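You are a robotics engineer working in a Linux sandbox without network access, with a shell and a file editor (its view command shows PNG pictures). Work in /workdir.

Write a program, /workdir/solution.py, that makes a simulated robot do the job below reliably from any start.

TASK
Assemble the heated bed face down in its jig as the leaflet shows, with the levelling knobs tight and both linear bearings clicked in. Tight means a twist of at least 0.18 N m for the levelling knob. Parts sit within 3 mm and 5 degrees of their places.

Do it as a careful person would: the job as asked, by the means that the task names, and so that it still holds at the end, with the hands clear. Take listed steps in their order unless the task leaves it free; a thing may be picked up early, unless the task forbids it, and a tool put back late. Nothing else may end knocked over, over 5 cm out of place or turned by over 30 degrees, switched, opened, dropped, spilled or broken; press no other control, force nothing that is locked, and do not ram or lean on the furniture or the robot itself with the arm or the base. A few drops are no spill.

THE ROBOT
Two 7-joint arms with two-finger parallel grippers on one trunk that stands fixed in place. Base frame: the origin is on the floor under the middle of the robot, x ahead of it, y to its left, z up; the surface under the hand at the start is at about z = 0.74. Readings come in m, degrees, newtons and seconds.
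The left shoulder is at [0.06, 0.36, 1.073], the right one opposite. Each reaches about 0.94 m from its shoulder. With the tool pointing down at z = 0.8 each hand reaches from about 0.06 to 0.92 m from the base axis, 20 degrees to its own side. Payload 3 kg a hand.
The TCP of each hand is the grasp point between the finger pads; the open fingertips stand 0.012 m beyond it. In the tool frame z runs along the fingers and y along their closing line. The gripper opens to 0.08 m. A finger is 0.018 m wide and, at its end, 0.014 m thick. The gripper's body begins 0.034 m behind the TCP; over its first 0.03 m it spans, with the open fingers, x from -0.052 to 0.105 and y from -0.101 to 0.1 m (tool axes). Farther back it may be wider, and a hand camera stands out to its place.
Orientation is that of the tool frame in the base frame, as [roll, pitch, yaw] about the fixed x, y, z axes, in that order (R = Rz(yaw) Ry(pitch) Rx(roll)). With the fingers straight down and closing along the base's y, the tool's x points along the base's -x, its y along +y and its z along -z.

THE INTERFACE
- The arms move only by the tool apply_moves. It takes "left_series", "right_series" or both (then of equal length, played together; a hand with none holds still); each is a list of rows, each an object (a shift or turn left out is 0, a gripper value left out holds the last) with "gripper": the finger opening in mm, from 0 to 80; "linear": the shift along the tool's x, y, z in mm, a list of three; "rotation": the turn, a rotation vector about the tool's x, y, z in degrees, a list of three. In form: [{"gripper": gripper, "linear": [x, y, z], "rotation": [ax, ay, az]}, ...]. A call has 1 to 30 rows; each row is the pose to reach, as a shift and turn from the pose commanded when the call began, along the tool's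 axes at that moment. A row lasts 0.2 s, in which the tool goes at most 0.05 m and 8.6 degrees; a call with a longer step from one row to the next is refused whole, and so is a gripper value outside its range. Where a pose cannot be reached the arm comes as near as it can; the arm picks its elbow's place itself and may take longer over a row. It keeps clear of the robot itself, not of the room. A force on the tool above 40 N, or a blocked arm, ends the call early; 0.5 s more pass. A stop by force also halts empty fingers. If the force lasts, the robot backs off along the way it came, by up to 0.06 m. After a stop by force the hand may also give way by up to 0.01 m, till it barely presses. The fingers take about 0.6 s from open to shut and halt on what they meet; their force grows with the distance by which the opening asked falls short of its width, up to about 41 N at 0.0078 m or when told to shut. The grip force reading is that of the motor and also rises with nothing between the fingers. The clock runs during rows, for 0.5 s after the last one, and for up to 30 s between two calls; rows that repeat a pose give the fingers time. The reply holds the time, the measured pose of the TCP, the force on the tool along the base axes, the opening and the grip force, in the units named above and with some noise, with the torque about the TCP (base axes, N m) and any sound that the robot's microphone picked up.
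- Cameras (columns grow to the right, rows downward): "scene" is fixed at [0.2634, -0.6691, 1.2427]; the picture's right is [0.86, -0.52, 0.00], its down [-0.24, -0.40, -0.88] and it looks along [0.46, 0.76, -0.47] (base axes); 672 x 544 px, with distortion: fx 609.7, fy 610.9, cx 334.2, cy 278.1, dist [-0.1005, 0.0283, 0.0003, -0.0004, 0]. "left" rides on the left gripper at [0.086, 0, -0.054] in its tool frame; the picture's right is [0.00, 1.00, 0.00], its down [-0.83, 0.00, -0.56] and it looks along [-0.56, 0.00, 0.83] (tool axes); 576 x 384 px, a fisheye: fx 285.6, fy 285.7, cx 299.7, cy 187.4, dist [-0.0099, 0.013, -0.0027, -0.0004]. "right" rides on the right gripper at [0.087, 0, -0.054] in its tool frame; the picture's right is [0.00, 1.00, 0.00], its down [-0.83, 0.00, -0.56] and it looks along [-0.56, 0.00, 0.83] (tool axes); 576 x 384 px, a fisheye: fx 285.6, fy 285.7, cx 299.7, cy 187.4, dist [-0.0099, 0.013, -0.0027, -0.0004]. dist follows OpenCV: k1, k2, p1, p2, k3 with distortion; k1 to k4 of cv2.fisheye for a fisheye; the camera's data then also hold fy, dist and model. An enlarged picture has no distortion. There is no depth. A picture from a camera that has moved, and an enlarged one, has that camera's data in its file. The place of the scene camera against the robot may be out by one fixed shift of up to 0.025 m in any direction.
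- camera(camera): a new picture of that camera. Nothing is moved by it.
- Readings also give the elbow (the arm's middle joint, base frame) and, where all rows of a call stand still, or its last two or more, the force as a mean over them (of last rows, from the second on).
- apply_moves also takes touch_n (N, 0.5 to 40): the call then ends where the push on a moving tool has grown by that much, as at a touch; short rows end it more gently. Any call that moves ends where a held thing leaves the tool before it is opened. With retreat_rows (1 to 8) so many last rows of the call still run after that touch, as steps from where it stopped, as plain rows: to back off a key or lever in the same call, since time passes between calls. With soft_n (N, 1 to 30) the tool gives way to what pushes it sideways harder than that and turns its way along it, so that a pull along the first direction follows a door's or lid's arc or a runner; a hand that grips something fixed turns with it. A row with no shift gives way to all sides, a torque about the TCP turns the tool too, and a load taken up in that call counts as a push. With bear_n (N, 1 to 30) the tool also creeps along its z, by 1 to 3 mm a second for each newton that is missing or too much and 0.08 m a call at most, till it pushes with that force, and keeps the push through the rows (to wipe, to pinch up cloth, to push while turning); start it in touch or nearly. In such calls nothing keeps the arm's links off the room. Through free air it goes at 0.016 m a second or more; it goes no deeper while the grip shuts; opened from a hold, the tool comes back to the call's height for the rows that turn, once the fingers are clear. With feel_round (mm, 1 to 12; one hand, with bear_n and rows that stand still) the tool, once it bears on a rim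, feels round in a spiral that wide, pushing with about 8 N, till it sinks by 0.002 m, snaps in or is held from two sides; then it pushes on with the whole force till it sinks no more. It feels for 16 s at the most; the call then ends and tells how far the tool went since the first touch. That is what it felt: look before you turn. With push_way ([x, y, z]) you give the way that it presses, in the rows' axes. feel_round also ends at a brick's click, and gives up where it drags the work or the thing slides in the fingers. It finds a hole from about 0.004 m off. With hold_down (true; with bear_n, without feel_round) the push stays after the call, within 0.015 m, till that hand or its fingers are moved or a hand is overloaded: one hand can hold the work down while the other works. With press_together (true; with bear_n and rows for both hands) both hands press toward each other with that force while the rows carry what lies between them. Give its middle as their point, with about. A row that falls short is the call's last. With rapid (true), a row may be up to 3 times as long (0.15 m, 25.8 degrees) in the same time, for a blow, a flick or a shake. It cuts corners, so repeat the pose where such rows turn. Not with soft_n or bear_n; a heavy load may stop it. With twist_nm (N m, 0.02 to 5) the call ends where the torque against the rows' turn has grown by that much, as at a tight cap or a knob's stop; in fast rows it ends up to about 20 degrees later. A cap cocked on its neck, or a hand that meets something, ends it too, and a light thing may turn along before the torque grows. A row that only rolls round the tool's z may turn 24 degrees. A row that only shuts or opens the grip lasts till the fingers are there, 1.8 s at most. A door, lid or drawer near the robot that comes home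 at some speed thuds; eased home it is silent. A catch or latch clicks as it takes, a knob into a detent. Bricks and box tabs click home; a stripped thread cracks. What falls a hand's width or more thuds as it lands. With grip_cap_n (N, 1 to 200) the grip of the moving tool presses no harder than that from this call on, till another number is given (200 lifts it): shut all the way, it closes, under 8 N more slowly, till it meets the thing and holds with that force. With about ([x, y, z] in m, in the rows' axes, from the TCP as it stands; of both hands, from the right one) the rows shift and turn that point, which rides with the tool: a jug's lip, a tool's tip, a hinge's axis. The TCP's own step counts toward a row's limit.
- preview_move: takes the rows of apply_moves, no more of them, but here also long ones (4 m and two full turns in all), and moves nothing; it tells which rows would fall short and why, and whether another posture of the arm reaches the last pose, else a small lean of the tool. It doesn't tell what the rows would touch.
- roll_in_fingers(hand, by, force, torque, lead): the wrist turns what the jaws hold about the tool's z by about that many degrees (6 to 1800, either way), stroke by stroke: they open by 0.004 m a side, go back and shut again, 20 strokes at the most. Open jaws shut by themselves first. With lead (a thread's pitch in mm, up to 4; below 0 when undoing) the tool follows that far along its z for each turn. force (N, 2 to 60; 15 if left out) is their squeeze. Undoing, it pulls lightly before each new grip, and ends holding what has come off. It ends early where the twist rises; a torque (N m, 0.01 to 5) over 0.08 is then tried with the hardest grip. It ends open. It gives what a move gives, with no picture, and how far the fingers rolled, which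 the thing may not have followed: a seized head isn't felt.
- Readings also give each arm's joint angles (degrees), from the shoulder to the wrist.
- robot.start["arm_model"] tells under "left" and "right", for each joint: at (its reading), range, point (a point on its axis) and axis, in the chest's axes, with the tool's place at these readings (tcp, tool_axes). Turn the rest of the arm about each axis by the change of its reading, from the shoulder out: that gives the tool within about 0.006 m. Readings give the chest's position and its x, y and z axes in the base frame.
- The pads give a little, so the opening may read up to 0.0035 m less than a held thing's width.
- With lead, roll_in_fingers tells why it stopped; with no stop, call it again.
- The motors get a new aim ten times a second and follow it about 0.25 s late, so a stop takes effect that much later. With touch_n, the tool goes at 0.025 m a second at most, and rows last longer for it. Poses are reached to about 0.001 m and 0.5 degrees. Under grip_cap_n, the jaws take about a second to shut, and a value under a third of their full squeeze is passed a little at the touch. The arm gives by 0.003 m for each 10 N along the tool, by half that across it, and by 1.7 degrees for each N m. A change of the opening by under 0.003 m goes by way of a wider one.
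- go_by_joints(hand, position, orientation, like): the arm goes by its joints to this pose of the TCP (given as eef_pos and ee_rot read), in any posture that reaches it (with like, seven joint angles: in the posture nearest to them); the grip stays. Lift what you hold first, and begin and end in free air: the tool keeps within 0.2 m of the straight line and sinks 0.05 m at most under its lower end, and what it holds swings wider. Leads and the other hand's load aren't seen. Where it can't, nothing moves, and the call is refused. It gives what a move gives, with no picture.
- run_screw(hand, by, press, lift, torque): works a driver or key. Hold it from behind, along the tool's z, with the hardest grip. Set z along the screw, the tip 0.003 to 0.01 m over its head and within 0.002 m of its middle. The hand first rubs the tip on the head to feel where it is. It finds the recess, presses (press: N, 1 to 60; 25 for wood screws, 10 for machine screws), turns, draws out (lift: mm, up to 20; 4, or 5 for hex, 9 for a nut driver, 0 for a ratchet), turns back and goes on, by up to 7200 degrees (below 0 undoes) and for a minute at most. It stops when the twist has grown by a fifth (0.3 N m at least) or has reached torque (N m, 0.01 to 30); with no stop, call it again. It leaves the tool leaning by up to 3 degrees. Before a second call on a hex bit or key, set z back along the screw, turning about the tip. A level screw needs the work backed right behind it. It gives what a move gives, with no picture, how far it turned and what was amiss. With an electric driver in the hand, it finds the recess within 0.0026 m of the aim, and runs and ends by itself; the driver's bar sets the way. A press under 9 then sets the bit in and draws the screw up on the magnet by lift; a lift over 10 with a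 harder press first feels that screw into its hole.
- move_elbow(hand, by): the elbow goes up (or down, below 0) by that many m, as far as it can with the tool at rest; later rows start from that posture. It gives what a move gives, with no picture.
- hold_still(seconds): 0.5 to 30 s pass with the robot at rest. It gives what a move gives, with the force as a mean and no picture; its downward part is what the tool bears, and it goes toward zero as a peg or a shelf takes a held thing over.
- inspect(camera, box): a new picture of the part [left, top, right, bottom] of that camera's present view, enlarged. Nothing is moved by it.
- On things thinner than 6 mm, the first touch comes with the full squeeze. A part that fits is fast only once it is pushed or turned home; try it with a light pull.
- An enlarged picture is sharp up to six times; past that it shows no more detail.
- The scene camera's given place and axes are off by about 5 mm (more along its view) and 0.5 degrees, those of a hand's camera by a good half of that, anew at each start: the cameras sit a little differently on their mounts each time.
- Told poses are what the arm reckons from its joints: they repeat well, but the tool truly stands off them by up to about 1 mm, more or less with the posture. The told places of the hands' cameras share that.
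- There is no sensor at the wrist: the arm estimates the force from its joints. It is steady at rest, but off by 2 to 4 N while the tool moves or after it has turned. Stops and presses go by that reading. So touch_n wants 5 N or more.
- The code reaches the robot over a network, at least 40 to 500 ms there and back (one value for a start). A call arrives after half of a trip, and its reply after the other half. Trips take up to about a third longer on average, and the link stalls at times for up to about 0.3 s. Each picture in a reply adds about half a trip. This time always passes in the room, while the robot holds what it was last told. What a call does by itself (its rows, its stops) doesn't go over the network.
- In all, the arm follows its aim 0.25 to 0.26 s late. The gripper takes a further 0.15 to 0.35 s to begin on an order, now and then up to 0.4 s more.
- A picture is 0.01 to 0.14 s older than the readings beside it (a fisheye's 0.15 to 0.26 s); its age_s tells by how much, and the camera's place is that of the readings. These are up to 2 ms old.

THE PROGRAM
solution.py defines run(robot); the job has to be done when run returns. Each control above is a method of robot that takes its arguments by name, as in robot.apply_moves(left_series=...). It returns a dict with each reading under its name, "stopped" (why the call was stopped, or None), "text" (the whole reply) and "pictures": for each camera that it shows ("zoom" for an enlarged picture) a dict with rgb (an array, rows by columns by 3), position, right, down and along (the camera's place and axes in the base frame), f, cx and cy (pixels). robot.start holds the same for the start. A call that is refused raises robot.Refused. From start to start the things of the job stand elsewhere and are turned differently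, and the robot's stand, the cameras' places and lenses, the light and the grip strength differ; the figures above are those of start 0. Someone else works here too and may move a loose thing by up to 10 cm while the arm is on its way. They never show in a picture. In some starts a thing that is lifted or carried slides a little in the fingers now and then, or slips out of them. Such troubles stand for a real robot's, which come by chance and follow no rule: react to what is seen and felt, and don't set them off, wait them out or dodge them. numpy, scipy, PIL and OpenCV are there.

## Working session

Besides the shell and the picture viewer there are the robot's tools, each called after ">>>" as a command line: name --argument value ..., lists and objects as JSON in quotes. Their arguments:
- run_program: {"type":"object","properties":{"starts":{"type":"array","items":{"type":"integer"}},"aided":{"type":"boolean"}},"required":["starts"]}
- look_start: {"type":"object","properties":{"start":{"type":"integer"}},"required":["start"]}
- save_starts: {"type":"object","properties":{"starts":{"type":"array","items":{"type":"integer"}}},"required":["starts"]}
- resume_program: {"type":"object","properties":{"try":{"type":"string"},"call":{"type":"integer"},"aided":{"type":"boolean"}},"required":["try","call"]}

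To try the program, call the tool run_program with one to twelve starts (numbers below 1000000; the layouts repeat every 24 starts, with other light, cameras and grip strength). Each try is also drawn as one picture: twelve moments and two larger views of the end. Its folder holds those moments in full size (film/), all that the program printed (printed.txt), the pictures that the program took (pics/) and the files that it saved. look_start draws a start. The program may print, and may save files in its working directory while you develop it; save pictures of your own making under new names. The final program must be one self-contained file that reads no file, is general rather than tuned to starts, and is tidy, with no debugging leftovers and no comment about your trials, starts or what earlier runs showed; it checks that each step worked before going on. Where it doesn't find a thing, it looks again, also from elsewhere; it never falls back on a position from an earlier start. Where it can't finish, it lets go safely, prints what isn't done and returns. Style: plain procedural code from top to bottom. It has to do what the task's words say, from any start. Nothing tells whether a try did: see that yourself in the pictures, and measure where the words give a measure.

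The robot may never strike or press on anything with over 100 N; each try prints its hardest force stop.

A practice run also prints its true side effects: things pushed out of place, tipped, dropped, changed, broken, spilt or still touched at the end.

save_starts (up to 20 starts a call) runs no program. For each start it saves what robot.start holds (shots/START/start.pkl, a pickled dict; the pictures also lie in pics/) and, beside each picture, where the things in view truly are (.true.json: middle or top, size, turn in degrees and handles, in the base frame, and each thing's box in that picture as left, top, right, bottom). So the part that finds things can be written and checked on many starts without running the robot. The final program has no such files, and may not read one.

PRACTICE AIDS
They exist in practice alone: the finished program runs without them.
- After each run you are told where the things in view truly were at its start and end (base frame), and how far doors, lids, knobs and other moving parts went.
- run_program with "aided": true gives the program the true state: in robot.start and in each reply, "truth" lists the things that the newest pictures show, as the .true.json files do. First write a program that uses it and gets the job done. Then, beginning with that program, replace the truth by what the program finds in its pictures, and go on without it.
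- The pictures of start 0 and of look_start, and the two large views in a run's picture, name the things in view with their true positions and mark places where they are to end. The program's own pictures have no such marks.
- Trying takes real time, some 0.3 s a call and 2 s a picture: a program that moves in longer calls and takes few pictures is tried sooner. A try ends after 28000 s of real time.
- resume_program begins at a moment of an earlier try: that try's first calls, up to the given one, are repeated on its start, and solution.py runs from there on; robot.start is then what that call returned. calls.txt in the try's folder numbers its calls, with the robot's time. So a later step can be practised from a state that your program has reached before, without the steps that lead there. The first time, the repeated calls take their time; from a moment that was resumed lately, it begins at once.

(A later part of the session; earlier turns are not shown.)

>>> run_program --starts '[96,98,99,100,101,103,105,106,110,111]' --aided true

```text
start 96: the program ran to its end; ended at 1628 s after 939 calls; force stops 0; side effects: none; picture: runs/028_start96/film.png
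truly, at the start (base frame, m): cable guide middle [0.605, -0.006, 0.747], turned 43.0 degrees; short silicone spacer middle [0.688, -0.022, 0.747], turned -110.0 degrees; silicone spacer middle [0.569, 0.107, 0.749], turned -81.0 degrees; silicone spacer middle [0.759, 0.001, 0.749], turned 66.0 degrees; silicone spacer middle [0.666, -0.142, 0.749], turned 145.0 degrees; bed carriage middle [0.773, 0.482, 0.749], turned 150.0 degrees; linear bearing middle [0.827, -0.078, 0.747], turned -152.0 degrees; linear bearing middle [0.422, -0.133, 0.747], turned 171.0 degrees; levelling knob middle [0.717, 0.314, 0.747], turned -54.0 degrees; levelling knob middle [0.821, -0.263, 0.747], turned -138.0 degrees; levelling knob middle [0.534, -0.181, 0.747], turned -20.0 degrees; levelling knob middle [0.548, 0.261, 0.747], turned -138.0 degrees; pinned planet carrier middle [0.63, -0.345, 0.755], turned -70.0 degrees; heated bed middle [0.705, 0.14, 0.758], turned -90.0 degrees; bare stepper motor middle [0.62, -0.455, 0.771], turned -86.0 degrees; ring gear housing middle [0.757, -0.418, 0.751], turned -78.0 degrees
truly, at the end (base frame, m): cable guide middle [0.78, 0.083, 0.75], turned -90.0 degrees; short silicone spacer middle [0.775, 0.07, 0.753], turned -125.0 degrees; silicone spacer middle [0.634, 0.071, 0.752], turned 104.0 degrees; silicone spacer middle [0.635, 0.211, 0.752], turned -159.0 degrees; bed carriage middle [0.706, 0.14, 0.77], turned 90.0 degrees; linear bearing middle [0.743, 0.14, 0.774], turned -91.0 degrees; linear bearing middle [0.669, 0.141, 0.775], turned -90.0 degrees; levelling knob middle [0.775, 0.21, 0.77], turned -129.0 degrees; levelling knob middle [0.635, 0.071, 0.77], turned 135.0 degrees; levelling knob middle [0.635, 0.211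, 0.77], turned -92.0 degrees; levelling knob middle [0.775, 0.07, 0.77], turned 98.0 degrees; bare stepper motor middle [0.62, -0.455, 0.771], turned -86.0 degrees; pinned planet carrier middle [0.63, -0.345, 0.755], turned -70.0 degrees; ring gear housing middle [0.757, -0.418, 0.751], turned -78.0 degrees; bearing bridge middle [0.778, -0.756, 0.758], turned -98.0 degrees
The heated bed is assembled.

start 98: the program ran to its end; ended at 3488 s after 1755 calls; force stops 0; side effects: none; picture: runs/028_start98/film.png
truly, at the start (base frame, m): cable guide middle [0.804, 0.041, 0.747], turned -20.0 degrees; short silicone spacer middle [0.692, -0.068, 0.747], turned -74.0 degrees; silicone spacer middle [0.822, 0.115, 0.749], turned 135.0 degrees; silicone spacer middle [0.508, 0.143, 0.749], turned 125.0 degrees; silicone spacer middle [0.848, -0.105, 0.749], turned -144.0 degrees; bed carriage middle [0.691, 0.535, 0.749], turned 118.0 degrees; linear bearing middle [0.772, -0.163, 0.747], turned -152.0 degrees; linear bearing middle [0.717, -0.007, 0.747], turned 149.0 degrees; levelling knob middle [0.717, 0.049, 0.747], turned 88.0 degrees; levelling knob middle [0.575, -0.038, 0.747], turned -16.0 degrees; levelling knob middle [0.672, -0.17, 0.747], turned 158.0 degrees; levelling knob middle [0.672, 0.341, 0.747], turned 11.0 degrees; pinned planet carrier middle [0.63, -0.295, 0.755], turned -70.0 degrees; bare stepper motor middle [0.62, -0.405, 0.771], turned -86.0 degrees; ring gear housing middle [0.757, -0.368, 0.751], turned -78.0 degrees; heated bed middle [0.705, 0.19, 0.758], turned -90.0 degrees
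truly, at the end (base frame, m): cable guide middle [0.781, 0.135, 0.75], turned -89.0 degrees; short silicone spacer middle [0.775, 0.121, 0.753], turned -69.0 degrees; silicone spacer middle [0.635, 0.261, 0.752], turned 81.0 degrees; silicone spacer middle [0.636, 0.121, 0.752], turned -59.0 degrees; bed carriage middle [0.706, 0.191, 0.77], turned 90.0 degrees; linear bearing middle [0.743, 0.191, 0.774], turned -91.0 degrees; linear bearing middle [0.521, 0.161, 0.747], turned -60.0 degrees; levelling knob middle [0.635, 0.261, 0.77], turned 114.0 degrees; levelling knob middle [0.776, 0.121, 0.77], turned -116.0 degrees; levelling knob middle [0.636, 0.121, 0.77], turned 164.0 degrees; levelling knob middle [0.775, 0.261, 0.77], turned -73.0 degrees; bare stepper motor middle [0.62, -0.405, 0.771], turned -86.0 degrees; pinned planet carrier middle [0.63, -0.295, 0.755], turned -70.0 degrees; ring gear housing middle [0.757, -0.368, 0.751], turned -78.0 degrees; bearing bridge middle [0.778, -0.706, 0.758], turned -98.0 degrees
FAIL 11 bearing no bearing could be found and taken
The heated bed is assembled.

start 99: the program ran to its end; ended at 2189 s after 1421 calls; force stops 1, the hardest at 40 N; side effects: none; picture: runs/028_start99/film.png
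truly, at the start (base frame, m): cable guide middle [0.771, 0.028, 0.747], turned 57.0 degrees; short silicone spacer middle [0.585, -0.086, 0.747], turned -69.0 degrees; silicone spacer middle [0.541, -0.024, 0.749], turned -70.0 degrees; silicone spacer middle [0.492, -0.073, 0.749], turned 178.0 degrees; silicone spacer middle [0.495, 0.144, 0.749], turned 178.0 degrees; bed carriage middle [0.625, 0.429, 0.749], turned 87.0 degrees; linear bearing middle [0.655, 0.033, 0.747], turned 166.0 degrees; linear bearing middle [0.411, 0.073, 0.747], turned 174.0 degrees; levelling knob middle [0.602, -0.173, 0.747], turned 3.0 degrees; levelling knob middle [0.875, -0.172, 0.747], turned 24.0 degrees; levelling knob middle [0.799, -0.165, 0.747], turned -169.0 degrees; levelling knob middle [0.8, 0.364, 0.747], turned 95.0 degrees; pinned planet carrier middle [0.63, -0.295, 0.755], turned -70.0 degrees; bare stepper motor middle [0.62, -0.405, 0.771], turned -86.0 degrees; ring gear housing middle [0.757, -0.369, 0.751], turned -78.0 degrees; heated bed middle [0.705, 0.19, 0.758], turned -90.0 degrees
truly, at the end (base frame, m): cable guide middle [0.78, 0.133, 0.75], turned -91.0 degrees; short silicone spacer middle [0.775, 0.119, 0.753], turned 16.0 degrees; silicone spacer middle [0.634, 0.12, 0.752], turned -60.0 degrees; silicone spacer middle [0.634, 0.26, 0.752], turned -145.0 degrees; silicone spacer middle [0.774, 0.259, 0.752], turned -102.0 degrees; bed carriage middle [0.705, 0.19, 0.77], turned 90.0 degrees; linear bearing middle [0.661, 0.084, 0.749], turned 91.0 degrees; linear bearing middle [0.742, 0.19, 0.774], turned 90.0 degrees; levelling knob middle [0.634, 0.12, 0.77], turned 69.0 degrees; levelling knob middle [0.634, 0.26, 0.77], turned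 62.0 degrees; levelling knob middle [0.774, 0.26, 0.77], turned -157.0 degrees; levelling knob middle [0.774, 0.12, 0.77], turned 41.0 degrees; bare stepper motor middle [0.62, -0.405, 0.771], turned -86.0 degrees; pinned planet carrier middle [0.63, -0.295, 0.755], turned -70.0 degrees; ring gear housing middle [0.757, -0.369, 0.751], turned -78.0 degrees; bearing bridge middle [0.777, -0.707, 0.758], turned -98.0 degrees
FAIL 11 bearing no bearing could be found and taken
The heated bed is assembled.

start 100: the program ran to its end; ended at 2108 s after 1123 calls; force stops 0; side effects: none; picture: runs/028_start100/film.png
truly, at the start (base frame, m): cable guide middle [0.915, -0.229, 0.747], turned 136.0 degrees; short silicone spacer middle [0.825, 0.052, 0.747], turned 20.0 degrees; silicone spacer middle [0.736, -0.159, 0.749], turned -169.0 degrees; silicone spacer middle [0.514, 0.05, 0.749], turned 44.0 degrees; silicone spacer middle [0.767, -0.344, 0.749], turned -99.0 degrees; bed carriage middle [0.575, 0.341, 0.749], turned 10.0 degrees; linear bearing middle [0.623, -0.058, 0.747], turned -157.0 degrees; linear bearing middle [0.517, -0.106, 0.747], turned 58.0 degrees; levelling knob middle [0.548, -0.252, 0.747], turned -164.0 degrees; levelling knob middle [0.641, -0.147, 0.747], turned -106.0 degrees; levelling knob middle [0.726, -0.079, 0.747], turned -86.0 degrees; levelling knob middle [0.776, 0.285, 0.747], turned -19.0 degrees; heated bed middle [0.705, 0.09, 0.758], turned -90.0 degrees; pinned planet carrier middle [0.63, -0.395, 0.755], turned -70.0 degrees; bare stepper motor middle [0.62, -0.505, 0.771], turned -86.0 degrees; ring gear housing middle [0.757, -0.469, 0.751], turned -78.0 degrees
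truly, at the end (base frame, m): cable guide middle [0.78, 0.033, 0.75], turned -90.0 degrees; short silicone spacer middle [0.775, 0.019, 0.753], turned -48.0 degrees; silicone spacer middle [0.635, 0.16, 0.752], turned -144.0 degrees; silicone spacer middle [0.775, 0.159, 0.752], turned 81.0 degrees; silicone spacer middle [0.635, 0.02, 0.752], turned 158.0 degrees; bed carriage middle [0.705, 0.09, 0.77], turned -90.0 degrees; linear bearing middle [0.742, 0.089, 0.774], turned -90.0 degrees; linear bearing middle [0.668, 0.09, 0.775], turned -90.0 degrees; levelling knob middle [0.635, 0.16, 0.77], turned -88.0 degrees; levelling knob middle [0.775, 0.159, 0.77], turned -127.0 degrees; levelling knob middle [0.635, 0.02, 0.77], turned -131.0 degrees; levelling knob middle [0.775, 0.019, 0.77], turned -168.0 degrees; bare stepper motor middle [0.62, -0.505, 0.771], turned -86.0 degrees; pinned planet carrier middle [0.63, -0.395, 0.755], turned -70.0 degrees; ring gear housing middle [0.757, -0.469, 0.751], turned -78.0 degrees; bearing bridge middle [0.777, -0.807, 0.758], turned -98.0 degrees
The heated bed is assembled.

start 101: the program ran to its end; ended at 1619 s after 964 calls; force stops 0; side effects: none; picture: runs/028_start101/film.png
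truly, at the start (base frame, m): cable guide middle [0.563, -0.024, 0.747], turned -24.0 degrees; short silicone spacer middle [0.663, -0.037, 0.747], turned 9.0 degrees; silicone spacer middle [0.908, -0.116, 0.749], turned 48.0 degrees; silicone spacer middle [0.594, 0.036, 0.749], turned -110.0 degrees; silicone spacer middle [0.444, 0.091, 0.749], turned 114.0 degrees; bed carriage middle [0.511, 0.421, 0.749], turned -94.0 degrees; linear bearing middle [0.484, 0.066, 0.747], turned 78.0 degrees; linear bearing middle [0.687, -0.166, 0.747], turned -1.0 degrees; levelling knob middle [0.771, 0.016, 0.747], turned -64.0 degrees; levelling knob middle [0.528, -0.134, 0.747], turned 175.0 degrees; levelling knob middle [0.468, -0.018, 0.747], turned -11.0 degrees; levelling knob middle [0.76, 0.342, 0.747], turned -19.0 degrees; pinned planet carrier middle [0.58, -0.295, 0.755], turned -70.0 degrees; bare stepper motor middle [0.57, -0.405, 0.771], turned -86.0 degrees; ring gear housing middle [0.707, -0.369, 0.751], turned -78.0 degrees; heated bed middle [0.655, 0.19, 0.758], turned -90.0 degrees
truly, at the end (base frame, m): cable guide middle [0.73, 0.135, 0.75], turned -88.0 degrees; short silicone spacer middle [0.725, 0.121, 0.753], turned 73.0 degrees; silicone spacer middle [0.585, 0.12, 0.752], turned -60.0 degrees; silicone spacer middle [0.725, 0.261, 0.752], turned 167.0 degrees; bed carriage middle [0.655, 0.19, 0.77], turned -90.0 degrees; linear bearing middle [0.692, 0.19, 0.774], turned 90.0 degrees; linear bearing middle [0.618, 0.19, 0.775], turned -90.0 degrees; levelling knob middle [0.585, 0.12, 0.77], turned -163.0 degrees; levelling knob middle [0.725, 0.26, 0.77], turned 176.0 degrees; levelling knob middle [0.725, 0.12, 0.77], turned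 -110.0 degrees; levelling knob middle [0.585, 0.26, 0.77], turned -117.0 degrees; bare stepper motor middle [0.57, -0.405, 0.771], turned -86.0 degrees; pinned planet carrier middle [0.58, -0.295, 0.755], turned -70.0 degrees; bearing bridge middle [0.727, -0.707, 0.758], turned -98.0 degrees; ring gear housing middle [0.707, -0.369, 0.751], turned -78.0 degrees; leaflet middle [0.899, -0.54, 0.873], turned -90.0 degrees
The heated bed is assembled.

start 103: the program ran to its end; ended at 2040 s after 1198 calls; force stops 0; side effects: none; picture: runs/028_start103/film.png
truly, at the start (base frame, m): cable guide middle [0.731, -0.088, 0.747], turned 23.0 degrees; short silicone spacer middle [0.668, -0.077, 0.747], turned 123.0 degrees; silicone spacer middle [0.446, -0.065, 0.749], turned -128.0 degrees; silicone spacer middle [0.809, 0.018, 0.749], turned 121.0 degrees; silicone spacer middle [0.843, -0.272, 0.749], turned -77.0 degrees; bed carriage middle [0.598, 0.424, 0.749], turned 149.0 degrees; linear bearing middle [0.529, -0.174, 0.747], turned -145.0 degrees; linear bearing middle [0.485, -0.279, 0.747], turned 79.0 degrees; levelling knob middle [0.609, -0.21, 0.747], turned 135.0 degrees; levelling knob middle [0.511, -0.02, 0.747], turned -20.0 degrees; levelling knob middle [0.59, -0.061, 0.747], turned -115.0 degrees; levelling knob middle [0.463, 0.136, 0.747], turned 134.0 degrees; pinned planet carrier middle [0.58, -0.395, 0.755], turned -70.0 degrees; heated bed middle [0.655, 0.09, 0.758], turned -90.0 degrees; bare stepper motor middle [0.57, -0.505, 0.771], turned -86.0 degrees; ring gear housing middle [0.707, -0.468, 0.751], turned -78.0 degrees
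truly, at the end (base frame, m): cable guide middle [0.73, 0.034, 0.75], turned -90.0 degrees; short silicone spacer middle [0.725, 0.02, 0.753], turned 135.0 degrees; silicone spacer middle [0.584, 0.16, 0.752], turned 62.0 degrees; silicone spacer middle [0.584, 0.02, 0.752], turned -11.0 degrees; bed carriage middle [0.655, 0.09, 0.77], turned 90.0 degrees; linear bearing middle [0.692, 0.09, 0.774], turned -90.0 degrees; linear bearing middle [0.618, 0.09, 0.775], turned 90.0 degrees; levelling knob middle [0.585, 0.02, 0.77], turned -96.0 degrees; levelling knob middle [0.585, 0.16, 0.77], turned -52.0 degrees; levelling knob middle [0.725, 0.16, 0.77], turned -150.0 degrees; levelling knob middle [0.725, 0.02, 0.77], turned 14.0 degrees; bare stepper motor middle [0.57, -0.505, 0.771], turned -86.0 degrees; pinned planet carrier middle [0.58, -0.395, 0.755], turned -70.0 degrees; ring gear housing middle [0.707, -0.468, 0.751], turned -78.0 degrees; bearing bridge middle [0.728, -0.806, 0.758], turned -98.0 degrees; leaflet middle [0.899, -0.64, 0.873], turned -90.0 degrees
The heated bed is assembled.

start 105: the program ran to its end; ended at 1930 s after 957 calls; force stops 0; side effects: hb bed was pushed out of place; picture: runs/028_start105/film.png
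truly, at the start (base frame, m): cable guide middle [0.81, 0.042, 0.747], turned -69.0 degrees; short silicone spacer middle [0.602, 0.176, 0.747], turned -3.0 degrees; silicone spacer middle [0.605, 0.089, 0.749], turned -82.0 degrees; silicone spacer middle [0.829, -0.148, 0.749], turned 15.0 degrees; silicone spacer middle [0.872, -0.127, 0.749], turned 78.0 degrees; bed carriage middle [0.713, 0.513, 0.749], turned -138.0 degrees; linear bearing middle [0.672, -0.12, 0.747], turned -166.0 degrees; linear bearing middle [0.739, 0.036, 0.747], turned 87.0 degrees; levelling knob middle [0.566, 0.229, 0.747], turned 28.0 degrees; levelling knob middle [0.596, -0.04, 0.747], turned 149.0 degrees; levelling knob middle [0.66, 0.041, 0.747], turned 122.0 degrees; levelling knob middle [0.885, 0.496, 0.747], turned -135.0 degrees; pinned planet carrier middle [0.68, -0.245, 0.755], turned -70.0 degrees; bare stepper motor middle [0.67, -0.355, 0.771], turned -86.0 degrees; heated bed middle [0.755, 0.24, 0.758], turned -90.0 degrees; ring gear housing middle [0.807, -0.318, 0.751], turned -78.0 degrees
truly, at the end (base frame, m): cable guide middle [0.702, 0.13, 0.755], turned -130.0 degrees; short silicone spacer middle [0.688, 0.123, 0.758], turned -5.0 degrees; silicone spacer middle [0.78, 0.229, 0.757], turned -105.0 degrees; silicone spacer middle [0.583, 0.215, 0.757], turned -28.0 degrees; bed carriage middle [0.681, 0.222, 0.775], turned 49.0 degrees; linear bearing middle [0.619, 0.079, 0.747], turned -75.0 degrees; linear bearing middle [0.739, 0.036, 0.747], turned 87.0 degrees; levelling knob middle [0.688, 0.123, 0.775], turned -118.0 degrees; levelling knob middle [0.78, 0.229, 0.775], turned 171.0 degrees; levelling knob middle [0.674, 0.321, 0.775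], turned -38.0 degrees; levelling knob middle [0.582, 0.215, 0.775], turned 133.0 degrees; bare stepper motor middle [0.67, -0.355, 0.771], turned -86.0 degrees; bearing bridge middle [0.828, -0.656, 0.758], turned -98.0 degrees; pinned planet carrier middle [0.68, -0.245, 0.755], turned -70.0 degrees; heated bed middle [0.681, 0.222, 0.763], turned -131.0 degrees; ring gear housing middle [0.807, -0.318, 0.751], turned -78.0 degrees
FAIL 10 bearing the bed is not seen lying in its jig
FAIL 11 bearing the bed is not seen lying in its jig
Stopped: the bed is not seen lying in its jig. Not done:

start 106: the program ran to its end; ended at 1941 s after 1147 calls; force stops 0; side effects: none; picture: runs/028_start106/film.png
truly, at the start (base frame, m): cable guide middle [0.683, -0.17, 0.747], turned 157.0 degrees; short silicone spacer middle [0.489, -0.157, 0.747], turned 26.0 degrees; silicone spacer middle [0.829, -0.21, 0.749], turned -146.0 degrees; silicone spacer middle [0.815, -0.032, 0.749], turned -81.0 degrees; silicone spacer middle [0.678, -0.033, 0.749], turned -111.0 degrees; bed carriage middle [0.526, 0.438, 0.749], turned 92.0 degrees; linear bearing middle [0.492, 0.094, 0.747], turned 75.0 degrees; linear bearing middle [0.779, 0.022, 0.747], turned -144.0 degrees; levelling knob middle [0.698, 0.346, 0.747], turned -5.0 degrees; levelling knob middle [0.55, -0.023, 0.747], turned -54.0 degrees; levelling knob middle [0.632, -0.098, 0.747], turned 17.0 degrees; levelling knob middle [0.759, 0.349, 0.747], turned 8.0 degrees; pinned planet carrier middle [0.63, -0.295, 0.755], turned -70.0 degrees; bare stepper motor middle [0.62, -0.405, 0.771], turned -86.0 degrees; heated bed middle [0.705, 0.19, 0.758], turned -90.0 degrees; ring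 gear housing middle [0.757, -0.368, 0.751], turned -78.0 degrees
truly, at the end (base frame, m): cable guide middle [0.781, 0.134, 0.75], turned -90.0 degrees; short silicone spacer middle [0.775, 0.121, 0.753], turned 41.0 degrees; silicone spacer middle [0.635, 0.121, 0.752], turned -175.0 degrees; silicone spacer middle [0.635, 0.261, 0.752], turned -10.0 degrees; silicone spacer middle [0.776, 0.26, 0.752], turned -67.0 degrees; bed carriage middle [0.705, 0.19, 0.77], turned 90.0 degrees; linear bearing middle [0.687, 0.172, 0.771], turned 96.0 degrees; linear bearing middle [0.742, 0.19, 0.774], turned -90.0 degrees; levelling knob middle [0.775, 0.261, 0.77], turned -89.0 degrees; levelling knob middle [0.775, 0.121, 0.77], turned -135.0 degrees; levelling knob middle [0.635, 0.261, 0.77], turned -27.0 degrees; levelling knob middle [0.635, 0.121, 0.77], turned 24.0 degrees; bare stepper motor middle [0.62, -0.405, 0.771], turned -86.0 degrees; pinned planet carrier middle [0.63, -0.295, 0.755], turned -70.0 degrees; ring gear housing middle [0.757, -0.368, 0.751], turned -78.0 degrees; bearing bridge middle [0.778, -0.706, 0.758], turned -98.0 degrees
FAIL 11 bearing no bearing could be found and taken
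The heated bed is assembled.

start 110: the program ran to its end; ended at 1585 s after 935 calls; force stops 0; side effects: none; picture: runs/028_start110/film.png
truly, at the start (base frame, m): cable guide middle [0.675, 0.001, 0.747], turned 121.0 degrees; short silicone spacer middle [0.467, -0.097, 0.747], turned -10.0 degrees; silicone spacer middle [0.596, -0.265, 0.749], turned -18.0 degrees; silicone spacer middle [0.773, -0.187, 0.749], turned 59.0 degrees; silicone spacer middle [0.505, -0.16, 0.749], turned -97.0 degrees; bed carriage middle [0.565, 0.458, 0.749], turned 59.0 degrees; linear bearing middle [0.622, -0.169, 0.747], turned 165.0 degrees; linear bearing middle [0.727, -0.268, 0.747], turned -43.0 degrees; levelling knob middle [0.585, -0.057, 0.747], turned 166.0 degrees; levelling knob middle [0.76, -0.041, 0.747], turned -169.0 degrees; levelling knob middle [0.454, 0.075, 0.747], turned -151.0 degrees; levelling knob middle [0.492, 0.223, 0.747], turned -12.0 degrees; heated bed middle [0.655, 0.14, 0.758], turned -90.0 degrees; pinned planet carrier middle [0.58, -0.345, 0.755], turned -70.0 degrees; leaflet middle [0.905, 0.063, 0.873], turned -90.0 degrees; bare stepper motor middle [0.57, -0.455, 0.771], turned -86.0 degrees
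truly, at the end (base frame, m): cable guide middle [0.73, 0.083, 0.75], turned -90.0 degrees; short silicone spacer middle [0.724, 0.07, 0.753], turned 45.0 degrees; silicone spacer middle [0.585, 0.21, 0.752], turned 73.0 degrees; silicone spacer middle [0.585, 0.071, 0.752], turned 128.0 degrees; silicone spacer middle [0.726, 0.21, 0.752], turned -32.0 degrees; bed carriage middle [0.656, 0.14, 0.77], turned 90.0 degrees; linear bearing middle [0.619, 0.14, 0.775], turned 90.0 degrees; linear bearing middle [0.693, 0.14, 0.774], turned -90.0 degrees; levelling knob middle [0.585, 0.21, 0.77], turned 24.0 degrees; levelling knob middle [0.585, 0.07, 0.77], turned 159.0 degrees; levelling knob middle [0.725, 0.21, 0.77], turned -105.0 degrees; levelling knob middle [0.725, 0.07, 0.77], turned -90.0 degrees; bare stepper motor middle [0.57, -0.455, 0.771], turned -86.0 degrees; pinned planet carrier middle [0.58, -0.345, 0.755], turned -70.0 degrees; ring gear housing middle [0.707, -0.419, 0.751], turned -78.0 degrees; bearing bridge middle [0.727, -0.757, 0.758], turned -98.0 degrees
The heated bed is assembled.

start 111: the program ran to its end; ended at 1960 s after 1208 calls; force stops 0; side effects: none; picture: runs/028_start111/film.png
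truly, at the start (base frame, m): cable guide middle [0.78, -0.118, 0.747], turned 10.0 degrees; short silicone spacer middle [0.603, -0.053, 0.747], turned 111.0 degrees; silicone spacer middle [0.781, 0.236, 0.749], turned 115.0 degrees; silicone spacer middle [0.675, 0.002, 0.749], turned -47.0 degrees; silicone spacer middle [0.368, 0.0, 0.749], turned -62.0 degrees; bed carriage middle [0.574, 0.482, 0.749], turned -159.0 degrees; linear bearing middle [0.663, 0.049, 0.747], turned 143.0 degrees; linear bearing middle [0.734, -0.173, 0.747], turned 11.0 degrees; levelling knob middle [0.49, 0.16, 0.747], turned 20.0 degrees; levelling knob middle [0.477, 0.0, 0.747], turned 29.0 degrees; levelling knob middle [0.579, -0.172, 0.747], turned -177.0 degrees; levelling knob middle [0.757, 0.365, 0.747], turned -115.0 degrees; pinned planet carrier middle [0.58, -0.295, 0.755], turned -70.0 degrees; heated bed middle [0.655, 0.19, 0.758], turned -90.0 degrees; bare stepper motor middle [0.57, -0.405, 0.771], turned -86.0 degrees; ring gear housing middle [0.707, -0.368, 0.751], turned -78.0 degrees
truly, at the end (base frame, m): cable guide middle [0.73, 0.134, 0.75], turned -90.0 degrees; short silicone spacer middle [0.724, 0.12, 0.753], turned 171.0 degrees; silicone spacer middle [0.584, 0.121, 0.752], turned 34.0 degrees; silicone spacer middle [0.585, 0.26, 0.752], turned -19.0 degrees; silicone spacer middle [0.725, 0.26, 0.752], turned -1.0 degrees; bed carriage middle [0.655, 0.19, 0.77], turned 90.0 degrees; linear bearing middle [0.672, 0.086, 0.749], turned 85.0 degrees; linear bearing middle [0.692, 0.19, 0.774], turned -90.0 degrees; levelling knob middle [0.725, 0.12, 0.77], turned -85.0 degrees; levelling knob middle [0.725, 0.26, 0.77], turned -20.0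 degrees; levelling knob middle [0.585, 0.121, 0.77], turned -80.0 degrees; levelling knob middle [0.585, 0.261, 0.77], turned -102.0 degrees; bare stepper motor middle [0.57, -0.405, 0.771], turned -86.0 degrees; pinned planet carrier middle [0.58, -0.295, 0.755], turned -70.0 degrees; bearing bridge middle [0.728, -0.706, 0.758], turned -98.0 degrees; ring gear housing middle [0.707, -0.368, 0.751], turned -78.0 degrees
FAIL 11 bearing no bearing could be found and taken
The heated bed is assembled.
```

```bash
cd /workdir; python3 an.py 028 | sed 's/ca33.* ca\([0-9]\)/ca\1/; s/\[[-0-9,]*\]//g' | cut -c1-300; echo; grep "DROP bearing" -A700 runs/028_start98/trace.txt | grep "DROP\|best_spot\|> match\|confirm_b\|> pick\|spot_stray\|== " | sed 's/(bearing, left, .*) ->/ ->/; s/pose=.*ready/ /' | cut -c1-150 | head -50
```

```text
96 | ca226:.p_v_F.pd.pi kn321:.pi17 kn398:.p_v_F.pi16 kn513:.p_v_F.pi16 kn628:.pd.p_v_F.pi16 be765:.pd.p_v_FYpdy.pi be889:.p_v_M
98 | ca221:.p_v_F.pd.pi kn316:.pi17 kn393:.!P.p_v_F.pd.pi16 kn546:.p_v_F.pi18 kn667:.pd.p_v_F.pi16 be804:.p_v_FYPYPYPYP.pd.p~~i!POPM be976:.p_v_FYpdYPYPYP.!P.pd.pd.pd.pd.pd.pd.pd.pd.pd.pd.pd.pd.pd.pd.pd.pd.pd.pd.pd.pd.pd.pd.pd.p!d.pd.pd.pd.pd.pdFAIL
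99 | ca160:.p_v_F.pd.pi kn255:.pi40 kn401:.p_v_F.P.pd.pi41 kn629:.pd.p_v_F.P.pd.pd.pi16 kn825:S.p_v_F.pd.pi17 be984:.p_v_FYpdY!PYPy.pi be1106:.p_v_FYPYPYPYP.x19S.x10FAIL
100 | ca303:.p_v_F.p!d.P.p~~~Ki kn426:.pi16 kn500:.p_v_F.pd.pi16 kn638:.pd.p_v_F.pi17 kn778:.pd.p_v_F.pi17 be918:.p_v_Fy.pi be997:.p_v_FYPYPYpdy.pi
101 | ca225:.p_v_F.pd.pi kn320:.pi18 kn400:.p_v_F.pd.p~i16 kn540:.p_v_F.pi16 kn655:.p_v_F.pi16 be770:.p_v_FYpdYPYPy.pi be890:.pd.p_v_M
103 | ca230:.!P.p!d.p_v_F.pi kn334:.pi18 kn414:.p_v_F.pd.p!IF.pd.pi16 kn611:.p!d.pd.pd.p_v_F.pi16 kn786:.pd.p_v_F.pd.pd.pi18 be972:.p_v_FYpdy.pi be1068:.pd..p_v_FYpdy.pi
105 | ca212:.p_v_F.pd.pi kn307:.pi17 kn384:.p_v_F.pd.pi16 kn522:.p_v_F.pi18 kn643:.pd.p_v_F.pi16 be778:.p_v_FYpdYp!dYPYPFAIL be907:FAIL
106 | ca263:.p_v_F.pd.pi kn361:.pi17 kn438:.p_v_F.pi17 kn556:.p_v_F.P.p~i18 kn692:.P.p_v_F.pd.pi16 be840:.p_v_FYPYPYPYP.pi be965:.....S.x12S.....S.....FAIL
110 | ca209:.p_v_F.pi kn278:.pi18 kn358:.p_v_F.pi17 kn476:.p_v_F.p~i16 kn593:.pd.p_v_F.pi17 be733:.p_v_FYPYPYPYP.pd.pi be885:.p_v_M
111 | ca196:.p_v_F.P.pd.pi kn309:.pi17 kn386:.p_v_F.pd.pi17 kn524:.p_v_F.pd.pd.pi16 kn679:.p_v_F.pd.pd.pi16 be835:.p_v_FYPYPYPYP.pd.pi be987:.!P.x29FAIL

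  DROP bearing 94 [([0.772, -0.163, 0.747], -152.0, 0), ([0.726, 0.065, 0.748], 90.0, 1)]
  > spot_stray((.., ..), (.., ..)) -> [722. 100. 780.]y90t0
  > pick(left, bearing,  =False) -> False
  > spot_stray((.., ..), (.., ..)) -> [722. 102. 780.]y90t0
  > pick(left, bearing,  =False) -> False
  > spot_stray((.., ..), (.., ..)) -> [720. 100. 780.]y90t0
  > pick(left, bearing,  =False) -> False
  > spot_stray((.., ..), (.., ..)) -> [720. 100. 780.]y90t0
  > pick(left, bearing,  =False) -> False
  > best_spot -> [ 776. -160.  745.]
  > match(.., bearing, [ 776. -160.  745.]) -> (0.57, [ 772.  -162.4  747.5]y30t0)
  > confirm_bearing(right, [ 772.  -162.4  747.5]y30t0) -> [ 772.5 -162.3  747.4]y28t0
  > pick(right, bearing,  =False) -> True
  > best_spot -> [604. -78. 745.]
  > match(.., bearing, [604. -78. 745.]) -> (0.56, [600.  -80.4 747.5]y90t0)
  > confirm_bearing(left, [600.  -80.4 747.5]y90t0) -> [599.  -80.  747.6]y-90t0
  > pick(left, bearing,  =True) -> True
== call 976 (bearing, [-37.    0.   34.5]y-90t0)
  > best_spot -> [728.  64. 745.]
  > match(.., bearing, [728.  64. 745.]) -> (0.55, [728.   64.  747.5]y90t0)
  > confirm_bearing(left, [728.   64.  747.5]y90t0) -> [725.6  64.  747.5]y-90t0
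  > pick(left, bearing,  =True) -> True
  DROP bearing 19 [([0.743, 0.19, 0.774], -91.0, 10), ([0.689, 0.145, 0.771], 90.0, 3)]
  > spot_stray((.., ..), (.., ..)) -> [688.  144.  771.5]y90t0
  > pick(left, bearing,  =False) -> True
  > spot_stray((.., ..), (.., ..)) -> [722. 100. 780.]y90t0
  > pick(left, bearing,  =False) -> False
  > spot_stray((.., ..), (.., ..)) -> [720. 100. 776.]y90t0
  > pick(left, bearing,  =False) -> False
  > spot_stray((.., ..), (.., ..)) -> [722. 100. 780.]y90t0
  > pick(left, bearing,  =False) -> False
  > best_spot -> [524. 140. 745.]
  > match(.., bearing, [524. 140. 745.]) -> (0.56, [521.6 140.8 747.5]y110t0)
  > confirm_bearing(left, [521.6 140.8 747.5]y110t0) -> [520.1 141.1 747.6]y-74t0
  > pick(left, bearing,  =True) -> False
  > best_spot -> [530. 148. 745.]
  > match(.., bearing, [530. 148. 745.]) -> (0.57, [530.  148.8 747.5]y100t0)
  > confirm_bearing(left, [530.  148.8 747.5]y100t0) -> [527.2 148.8 747.5]y-75t0
  > pick(left, bearing,  =False) -> True
  > best_spot -> [528. 160. 745.]
  > match(.., bearing, [528. 160. 745.]) -> (0.55, [525.6 163.2 747.5]y120t0)
  > confirm_bearing(left, [525.6 163.2 747.5]y120t0) -> [522.9 162.5 747.6]y-60t0
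  > pick(left, bearing,  =False) -> True
  > best_spot -> [528. 162. 745.]
  > match(.., bearing, [528. 162. 745.]) -> (0.55, [527.2 164.4 747.5]y120t0)
  > confirm_bearing(left, [527.2 164.4 747.5]y120t0) -> [524.6 163.3 747.6]y-60t0
  > pick(left, bearing,  =False) -> True
  > best_spot -> [524. 160. 745.]
  > match(.., bearing, [524. 160. 745.]) -> (0.54, [524.  161.6 747.5]y120t0)
  > confirm_bearing(left, [524.  161.6 747.5]y120t0) -> [521.7 161.1 747.6]y-60t0
```

```bash
cd /workdir && grep -n "confirm_bearing(left, \[521.6 140.8" -B12 -A75 runs/028_start98/trace.txt | grep -v "let_go\|  fit\|> match" | cut -c1-260 | head -48; echo; grep "DROP bearing" -A140 runs/028_start105/trace.txt | grep -v "let_go\|  fit\|> match\|fly<cross" | cut -c1-210 | head -36
```

```text
1240-#1073 2226 r fly<cross<park [ 500.  -540.2  980. ] F=[2 0 3] Tz=-0.26 g=79.9/0 q=-9,-21 
1241-#1074 2228 l fly<cross<travel [ 400.3  450.3 1000.2] F=[2 2 0] Tz=-0.21 g=79.9/0 q=22,-26 
1242-#1076 2232 l fly<cross<travel [690.  430.4 998.9] F=[1 0 0] Tz=-0.15 g=79.9/0 q=32,2 
1243-#1078 2236 l fly<cross<travel [689.9 149.7 999.9] F=[ 1  2 -1] Tz=-0.07 g=79.9/0 q=36,29 
1244-#1080 2239 l fly<cross<travel [ 399.9  150.  1000.9] F=[1 1 0] Tz=-0.19 g=79.9/0 q=41,15 
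1245-#1082 2244 l fly<cross<travel [705.  189.7 890.5] F=[-1  1  0] Tz=-0.15 g=79.9/0 q=34,-60 
1247-  > best_spot(bearing, left, ()) -> [524. 140. 745.]
1248-#1087 2250 l fly<cross<travel [523.8 140.3 847.2] F=[0 1 0] Tz=-0.2 g=79.9/0 q=27,12 
1250-#1090 2254 l fly<cross<travel [486.9 235.  850.7] F=[ 2  0 -1] Tz=-0.17 g=79.9/0 q=26,7 
1252:  > confirm_bearing(left, [521.6 140.8 747.5]y110t0) -> [520.1 141.1 747.6]y-74t0
1253-  > plan_grip(left, left, bearing, [520.1 141.1 747.6]y-74t0, ()) -> pose=[520.1 141.1 753.3]y106t180 held=[-0.   0.   5.7]y180t180 opening=24.50 ready=True
1254-#1092 2258 l fly<cross<travel [519.9 141.7 811.5] F=[0 2 1] Tz=-0.1 g=79.9/0 q=31,-28 
1256-#1094 2261 l pick<take<bring [519.8 141.8 811.5] F=[0 2 2] Tz=-0.08 g=24.8/0 q=31,-28 
1257-#1095 2262 l fly<pick<take [519.3 141.1 775.7] F=[-1  1  2] Tz=-0.16 g=24.8/0 q=27,-25 
1258-#1096 2265 l creep<pick<take [519.8 141.2 754.2] F=[ 1 -1 -1] Tz=-0.02 g=24.8/0 q=24,-23 
1259-#1097 2266 l pick<take<bring [519.8 141.3 754.2] F=[ 0 -1 -1] Tz=0.02 g=13.7/40 q=24,-23 
1260-#1098 2268 l fly<pick<take [520.1 141.1 812.1] F=[ 1  0 -1] Tz=-0.03 g=0.0/31 q=31,-29 
1264-  > pick(left, bearing, pose=[520.1 141.1 753.3]y106t180 held=[-0.   0.   5.7]y180t180 opening=24.50 ready=True) -> False
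1265-#1102 2276 l fly<cross<travel [519.9 141.5 846.5] F=[ 1 -1 -2] Tz=-0.02 g=79.5/0 q=27,12 
1266-  > best_spot(bearing, left, ([524. 140. 745.])) -> [530. 148. 745.]
1267-#1104 2279 l fly<cross<travel [529.7 148.1 846.7] F=[ 2 -1 -1] Tz=0.0 g=79.5/0 q=27,12 
1269-#1107 2282 l fly<cross<travel [512.2 247.3 849.9] F=[ 1 -3 -3] Tz=-0.07 g=79.5/0 q=24,8 
1271-  > confirm_bearing(left, [530.  148.8 747.5]y100t0) -> [527.2 148.8 747.5]y-75t0
1272-  > plan_grip(left, left, bearing, [527.2 148.8 747.5]y-75t0, ([520.1 141.1 753.3]y106t180)) -> pose=[527.2 148.8 754.5]y-165t180 held=[0. 0. 7.]y-90t180 opening=54.50 ready=False
1273-#1109 2285 l fly<cross<travel [527.5 148.2 812.9] F=[ 2  1 -2] Tz=0.05 g=79.5/0 q=17,50 
1274-#1111 2288 l pick<take<bring [527.4 148.4 812.8] F=[ 2  1 -2] Tz=0.09 g=54.8/0 q=17,50 
1275-#1112 2289 l fly<pick<take [528.  149.5 776.5] F=[ 1  0 -1] Tz=-0.04 g=54.8/0 q=15,53 
1276-#1113 2292 l creep<pick<take [529.3 149.4 754.3] F=[ 1  0 -2] Tz=0.07 g=54.8/0 q=13,54 
1277-#1114 2294 l pick<take<bring [529.3 149.3 754.4] F=[ 1  0 -1] Tz=0.08 g=44.0/40 q=13,54 
1278-#1115 2296 l fly<pick<take [529.2 149.4 812.2] F=[-1 -1 -3] Tz=-0.03 g=44.0/40 q=18,51 
1279-  > pick(left, bearing, pose=[527.2 148.8 754.5]y-165t180 held=[0. 0. 7.]y-90t180 opening=54.50 ready=False) -> True
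1282-  > plan_set_down(left, left, bearing, [0. 0. 7.]y-90t180) -> [520.  160.  754.5]y30t180
1283-#1117 2303 l fly<cross<travel [520.9 159.7 812.5] F=[-4 -1  1] Tz=-0.19 g=44.0/39 q=46,-92 
1284-#1118 2304 l fly<cross<travel [520.7 159.6 812.3] F=[-2 -1  0] Tz=-0.17 g=44.0/40 q=47,-95 
1285-#1120 2307 l fly<set_down<take [519.5 160.2 778.4] F=[-2  1  1] Tz=-0.02 g=44.0/40 q=41,-91 
1286-#1121 2310 l creep<set_down<take [520.5 159.9 754.6] F=[ 1 -1  3] Tz=-0.02 g=44.0/39 q=38,-89 
1290-  > set_down(left, left, bearing, [0. 0. 7.]y-90t180) -> None
1291-#1125 2320 l fly<cross<travel [520.4 159.9 846.9] F=[ 1 -2 -3] Tz=0.04 g=79.9/0 q=31,14 
1292-  > best_spot(bearing, left, ([524. 140. 745.])) -> [528. 160. 745.]
1293-#1127 2322 l fly<cross<travel [527.9 160.1 846.4] F=[ 0 -2 -2] Tz=0.0 g=79.9/0 q=30,14 
1295-#1130 2326 l fly<cross<travel [475.8 249.8 849.8] F=[ 1 -2 -3] Tz=0.02 g=79.9/0 q=31,7 
1297-  > confirm_bearing(left, [525.6 163.2 747.5]y120t0) -> [522.9 162.5 747.6]y-60t0
1298-  > plan_grip(left, left, bearing, [522.9 162.5 747.6]y-60t0, ([520.1 141.1 753.3]y106t180)) -> pose=[522.9 162.5 754.6]y30t180 held=[ 0. -0.  7.]y-90t180 opening=54.50 ready=False
1299-#1132 2332 l fly<cross<travel [523.2 162.5 812.5] F=[0 1 0] Tz=-0.12 g=79.9/0 q=44,-97 
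1300-#1134 2335 l pick<take<bring [523.2 162.5 812.5] F=[0 1 1] Tz=-0.12 g=54.0/0 q=44,-97 
1301-#1135 2336 l fly<pick<take [522.1 160.7 776.6] F=[ 0 -2  0] Tz=-0.14 g=54.0/0 q=38,-93 
1302-#1136 2339 l creep<pick<take [522.2 161.3 754.5] F=[-1  0  1] Tz=0.23 g=54.0/0 q=35,-91 
1303-#1137 2341 l pick<take<bring [522.3 161.4 754.5] F=[-1  0  1] Tz=0.25 g=44.0/40 q=35,-91 

  DROP bearing 24 [([0.74, 0.196, 0.771], -81.0, 66), ([0.739, 0.036, 0.747], 87.0, 0), ([0.828, -0.656, 0.758], -98.0, 0)]
  > bring(left, bearing, [791.8 240.9 773.4]y-90t0) -> False
  > measure_fitted(left, bearing, [791.8 240.9 773.4]y-90t0) -> None
  > spot_stray((.., ..), (.., ..)) -> [738.  196.  771.5]y100t0
  > plan_grip(left, None, bearing, [738.  196.  771.5]y100t0, (), 24) -> pose=[738.  196.  777.2]y100t180 held=[ 0.  -0.   5.7]y-180t180 opening=38.50 ready=False
#814 1698 l pick<retrieve_bearing<fit_part [737.8 196.  835.2] F=[-1 -1 -1] Tz=0.05 g=38.5/0 q=26,-53 
#815 1699 l fly<pick<retrieve_bearing [738.2 196.2 799.1] F=[ 0 -1  0] Tz=0.01 g=38.5/0 q=25,-51 
#816 1702 l creep<pick<retrieve_bearing [738.2 196.  777.3] F=[-1  1 -2] Tz=0.14 g=38.5/0 q=24,-51 
#817 1704 l pick<retrieve_bearing<fit_part [738.8 196.1 777.8] F=[ 2  1 -2] Tz=-0.02 g=13.7/41 q=24,-52 
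#818 1705 l fly<pick<retrieve_bearing [737.9 196.4 812.4] F=[0 1 1] Tz=-0.12 g=13.7/41 q=25,-52 
  > pick(left, bearing, pose=[738.  196.  777.2]y100t180 held=[ 0.  -0.   5.7]y-180t180 opening=38.50 ready=False) -> True
  > plan_set_down(left, left, bearing, [1.  0.1 6.7]y-180t179) -> [620.   80.1 754.2]y105t179
#822 1711 l fly<set_down<retrieve_bearing [619.8  80.  778.4] F=[-2  1 -2] Tz=0.08 g=13.7/40 q=24,-31 
#823 1714 l creep<set_down<retrieve_bearing [620.2  79.7 753.8] F=[0 0 0] Tz=0.07 g=13.7/41 q=22,-30 
  > set_down(left, left, bearing, [ 0.  -0.   5.7]y-180t180) -> None
  > spot_stray((.., ..), (.., ..)) -> [708.  262.  771.5]y0t0
  > plan_grip(left, None, bearing, [708.  262.  771.5]y0t0, ([738.  196.  777.2]y100t180), 10) -> pose=[705.6 262.  779.4]y0t160 held=[-0.4  0.   8.2]y-180t160 opening=24.50 ready=False
#833 1735 l pick<retrieve_bearing<fit_part [705.5 261.8 837. ] F=[ 2 -2  2] Tz=0.08 g=24.1/0 q=31,-130 
#834 1737 l fly<pick<retrieve_bearing [705.4 261.7 801.5] F=[-1 -1  2] Tz=0.01 g=24.1/0 q=27,-126 
#835 1740 l creep<pick<retrieve_bearing [705.4 261.9 779.3] F=[ 4  1 -1] Tz=0.19 g=24.1/0 q=24,-124 
#836 1741 l pick<retrieve_bearing<fit_part [705.6 261.7 779.3] F=[ 4  0 -2] Tz=0.25 g=12.4/41 q=24,-124 
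#837 1743 l fly<pick<retrieve_bearing [705.6 261.5 812. ] F=[ 1 -1 -5] Tz=0.09 g=12.4/41 q=28,-127 
  > pick(left, bearing, pose=[705.6 262.  779.4]y0t160 held=[-0.4  0.   8.2]y-180t160 opening=24.50 ready=False) -> True
  > plan_set_down(left, left, bearing, [-2.9  0.   9. ]y-179t151) -> [581.7 257.  756.8]y120t151
  > set_down(left, left, bearing, [-0.4  0.   8.2]y-180t160) -> None
  > spot_stray((.., ..), (.., ..)) -> [708.  264.  771.5]y0t0
  > plan_grip(left, None, bearing, [708.  264.  771.5]y0t0, ([738.  196.  777.2]y100t180, [705.6 262.  779.4]y0t160), 36) -> pose=[708.  265.5 784.9]y-180t168 held=[ 0.   1.4 13.4]y180t168 opening=50.50 ready=F
#849 1769 l pick<retrieve_bearing<fit_part [708.  264.8 842.6] F=[ 1  1 -4] Tz=0.19 g=50.0/0 q=17,2 
#850 1770 l fly<pick<retrieve_bearing [707.6 265.  807.3] F=[-1  2 -5] Tz=0.19 g=50.0/0 q=16,2 
#851 1773 l creep<pick<retrieve_bearing [709.3 265.7 787.1] F=[1 0 4] Tz=0.03 g=49.9/0 q=16,2 
#852 1775 l pick<retrieve_bearing<fit_part [707.9 265.7 784.9] F=[0 1 0] Tz=0.02 g=0.0/32 q=16,1 
  > pick(left, bearing, pose=[708.  265.5 784.9]y-180t168 held=[ 0.   1.4 13.4]y180t168 opening=50.50 ready=False) -> False
  > spot_stray((.., ..), (.., ..)) -> [708.  264.  771.5]y0t0
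  > plan_grip(left, None, bearing, [708.  264.  771.5]y0t0, ([738.  196.  777.2]y100t180, [705.6 262.  779.4]y0t160, [708.  265.5 784.9]y-180t168), 16) -> pose=[706.2 262.6 784.7]y177t161 held=[ 1.7 -1.4 13.2]y
#862 1794 l pick<retrieve_bearing<fit_part [705.9 262.5 843. ] F=[ 1 -2  3] Tz=-0.05 g=30.8/0 q=-4,33 
#863 1796 l fly<pick<retrieve_bearing [706.5 262.6 806.2] F=[-1  1  1] Tz=-0.04 g=30.8/0 q=-5,35 
```

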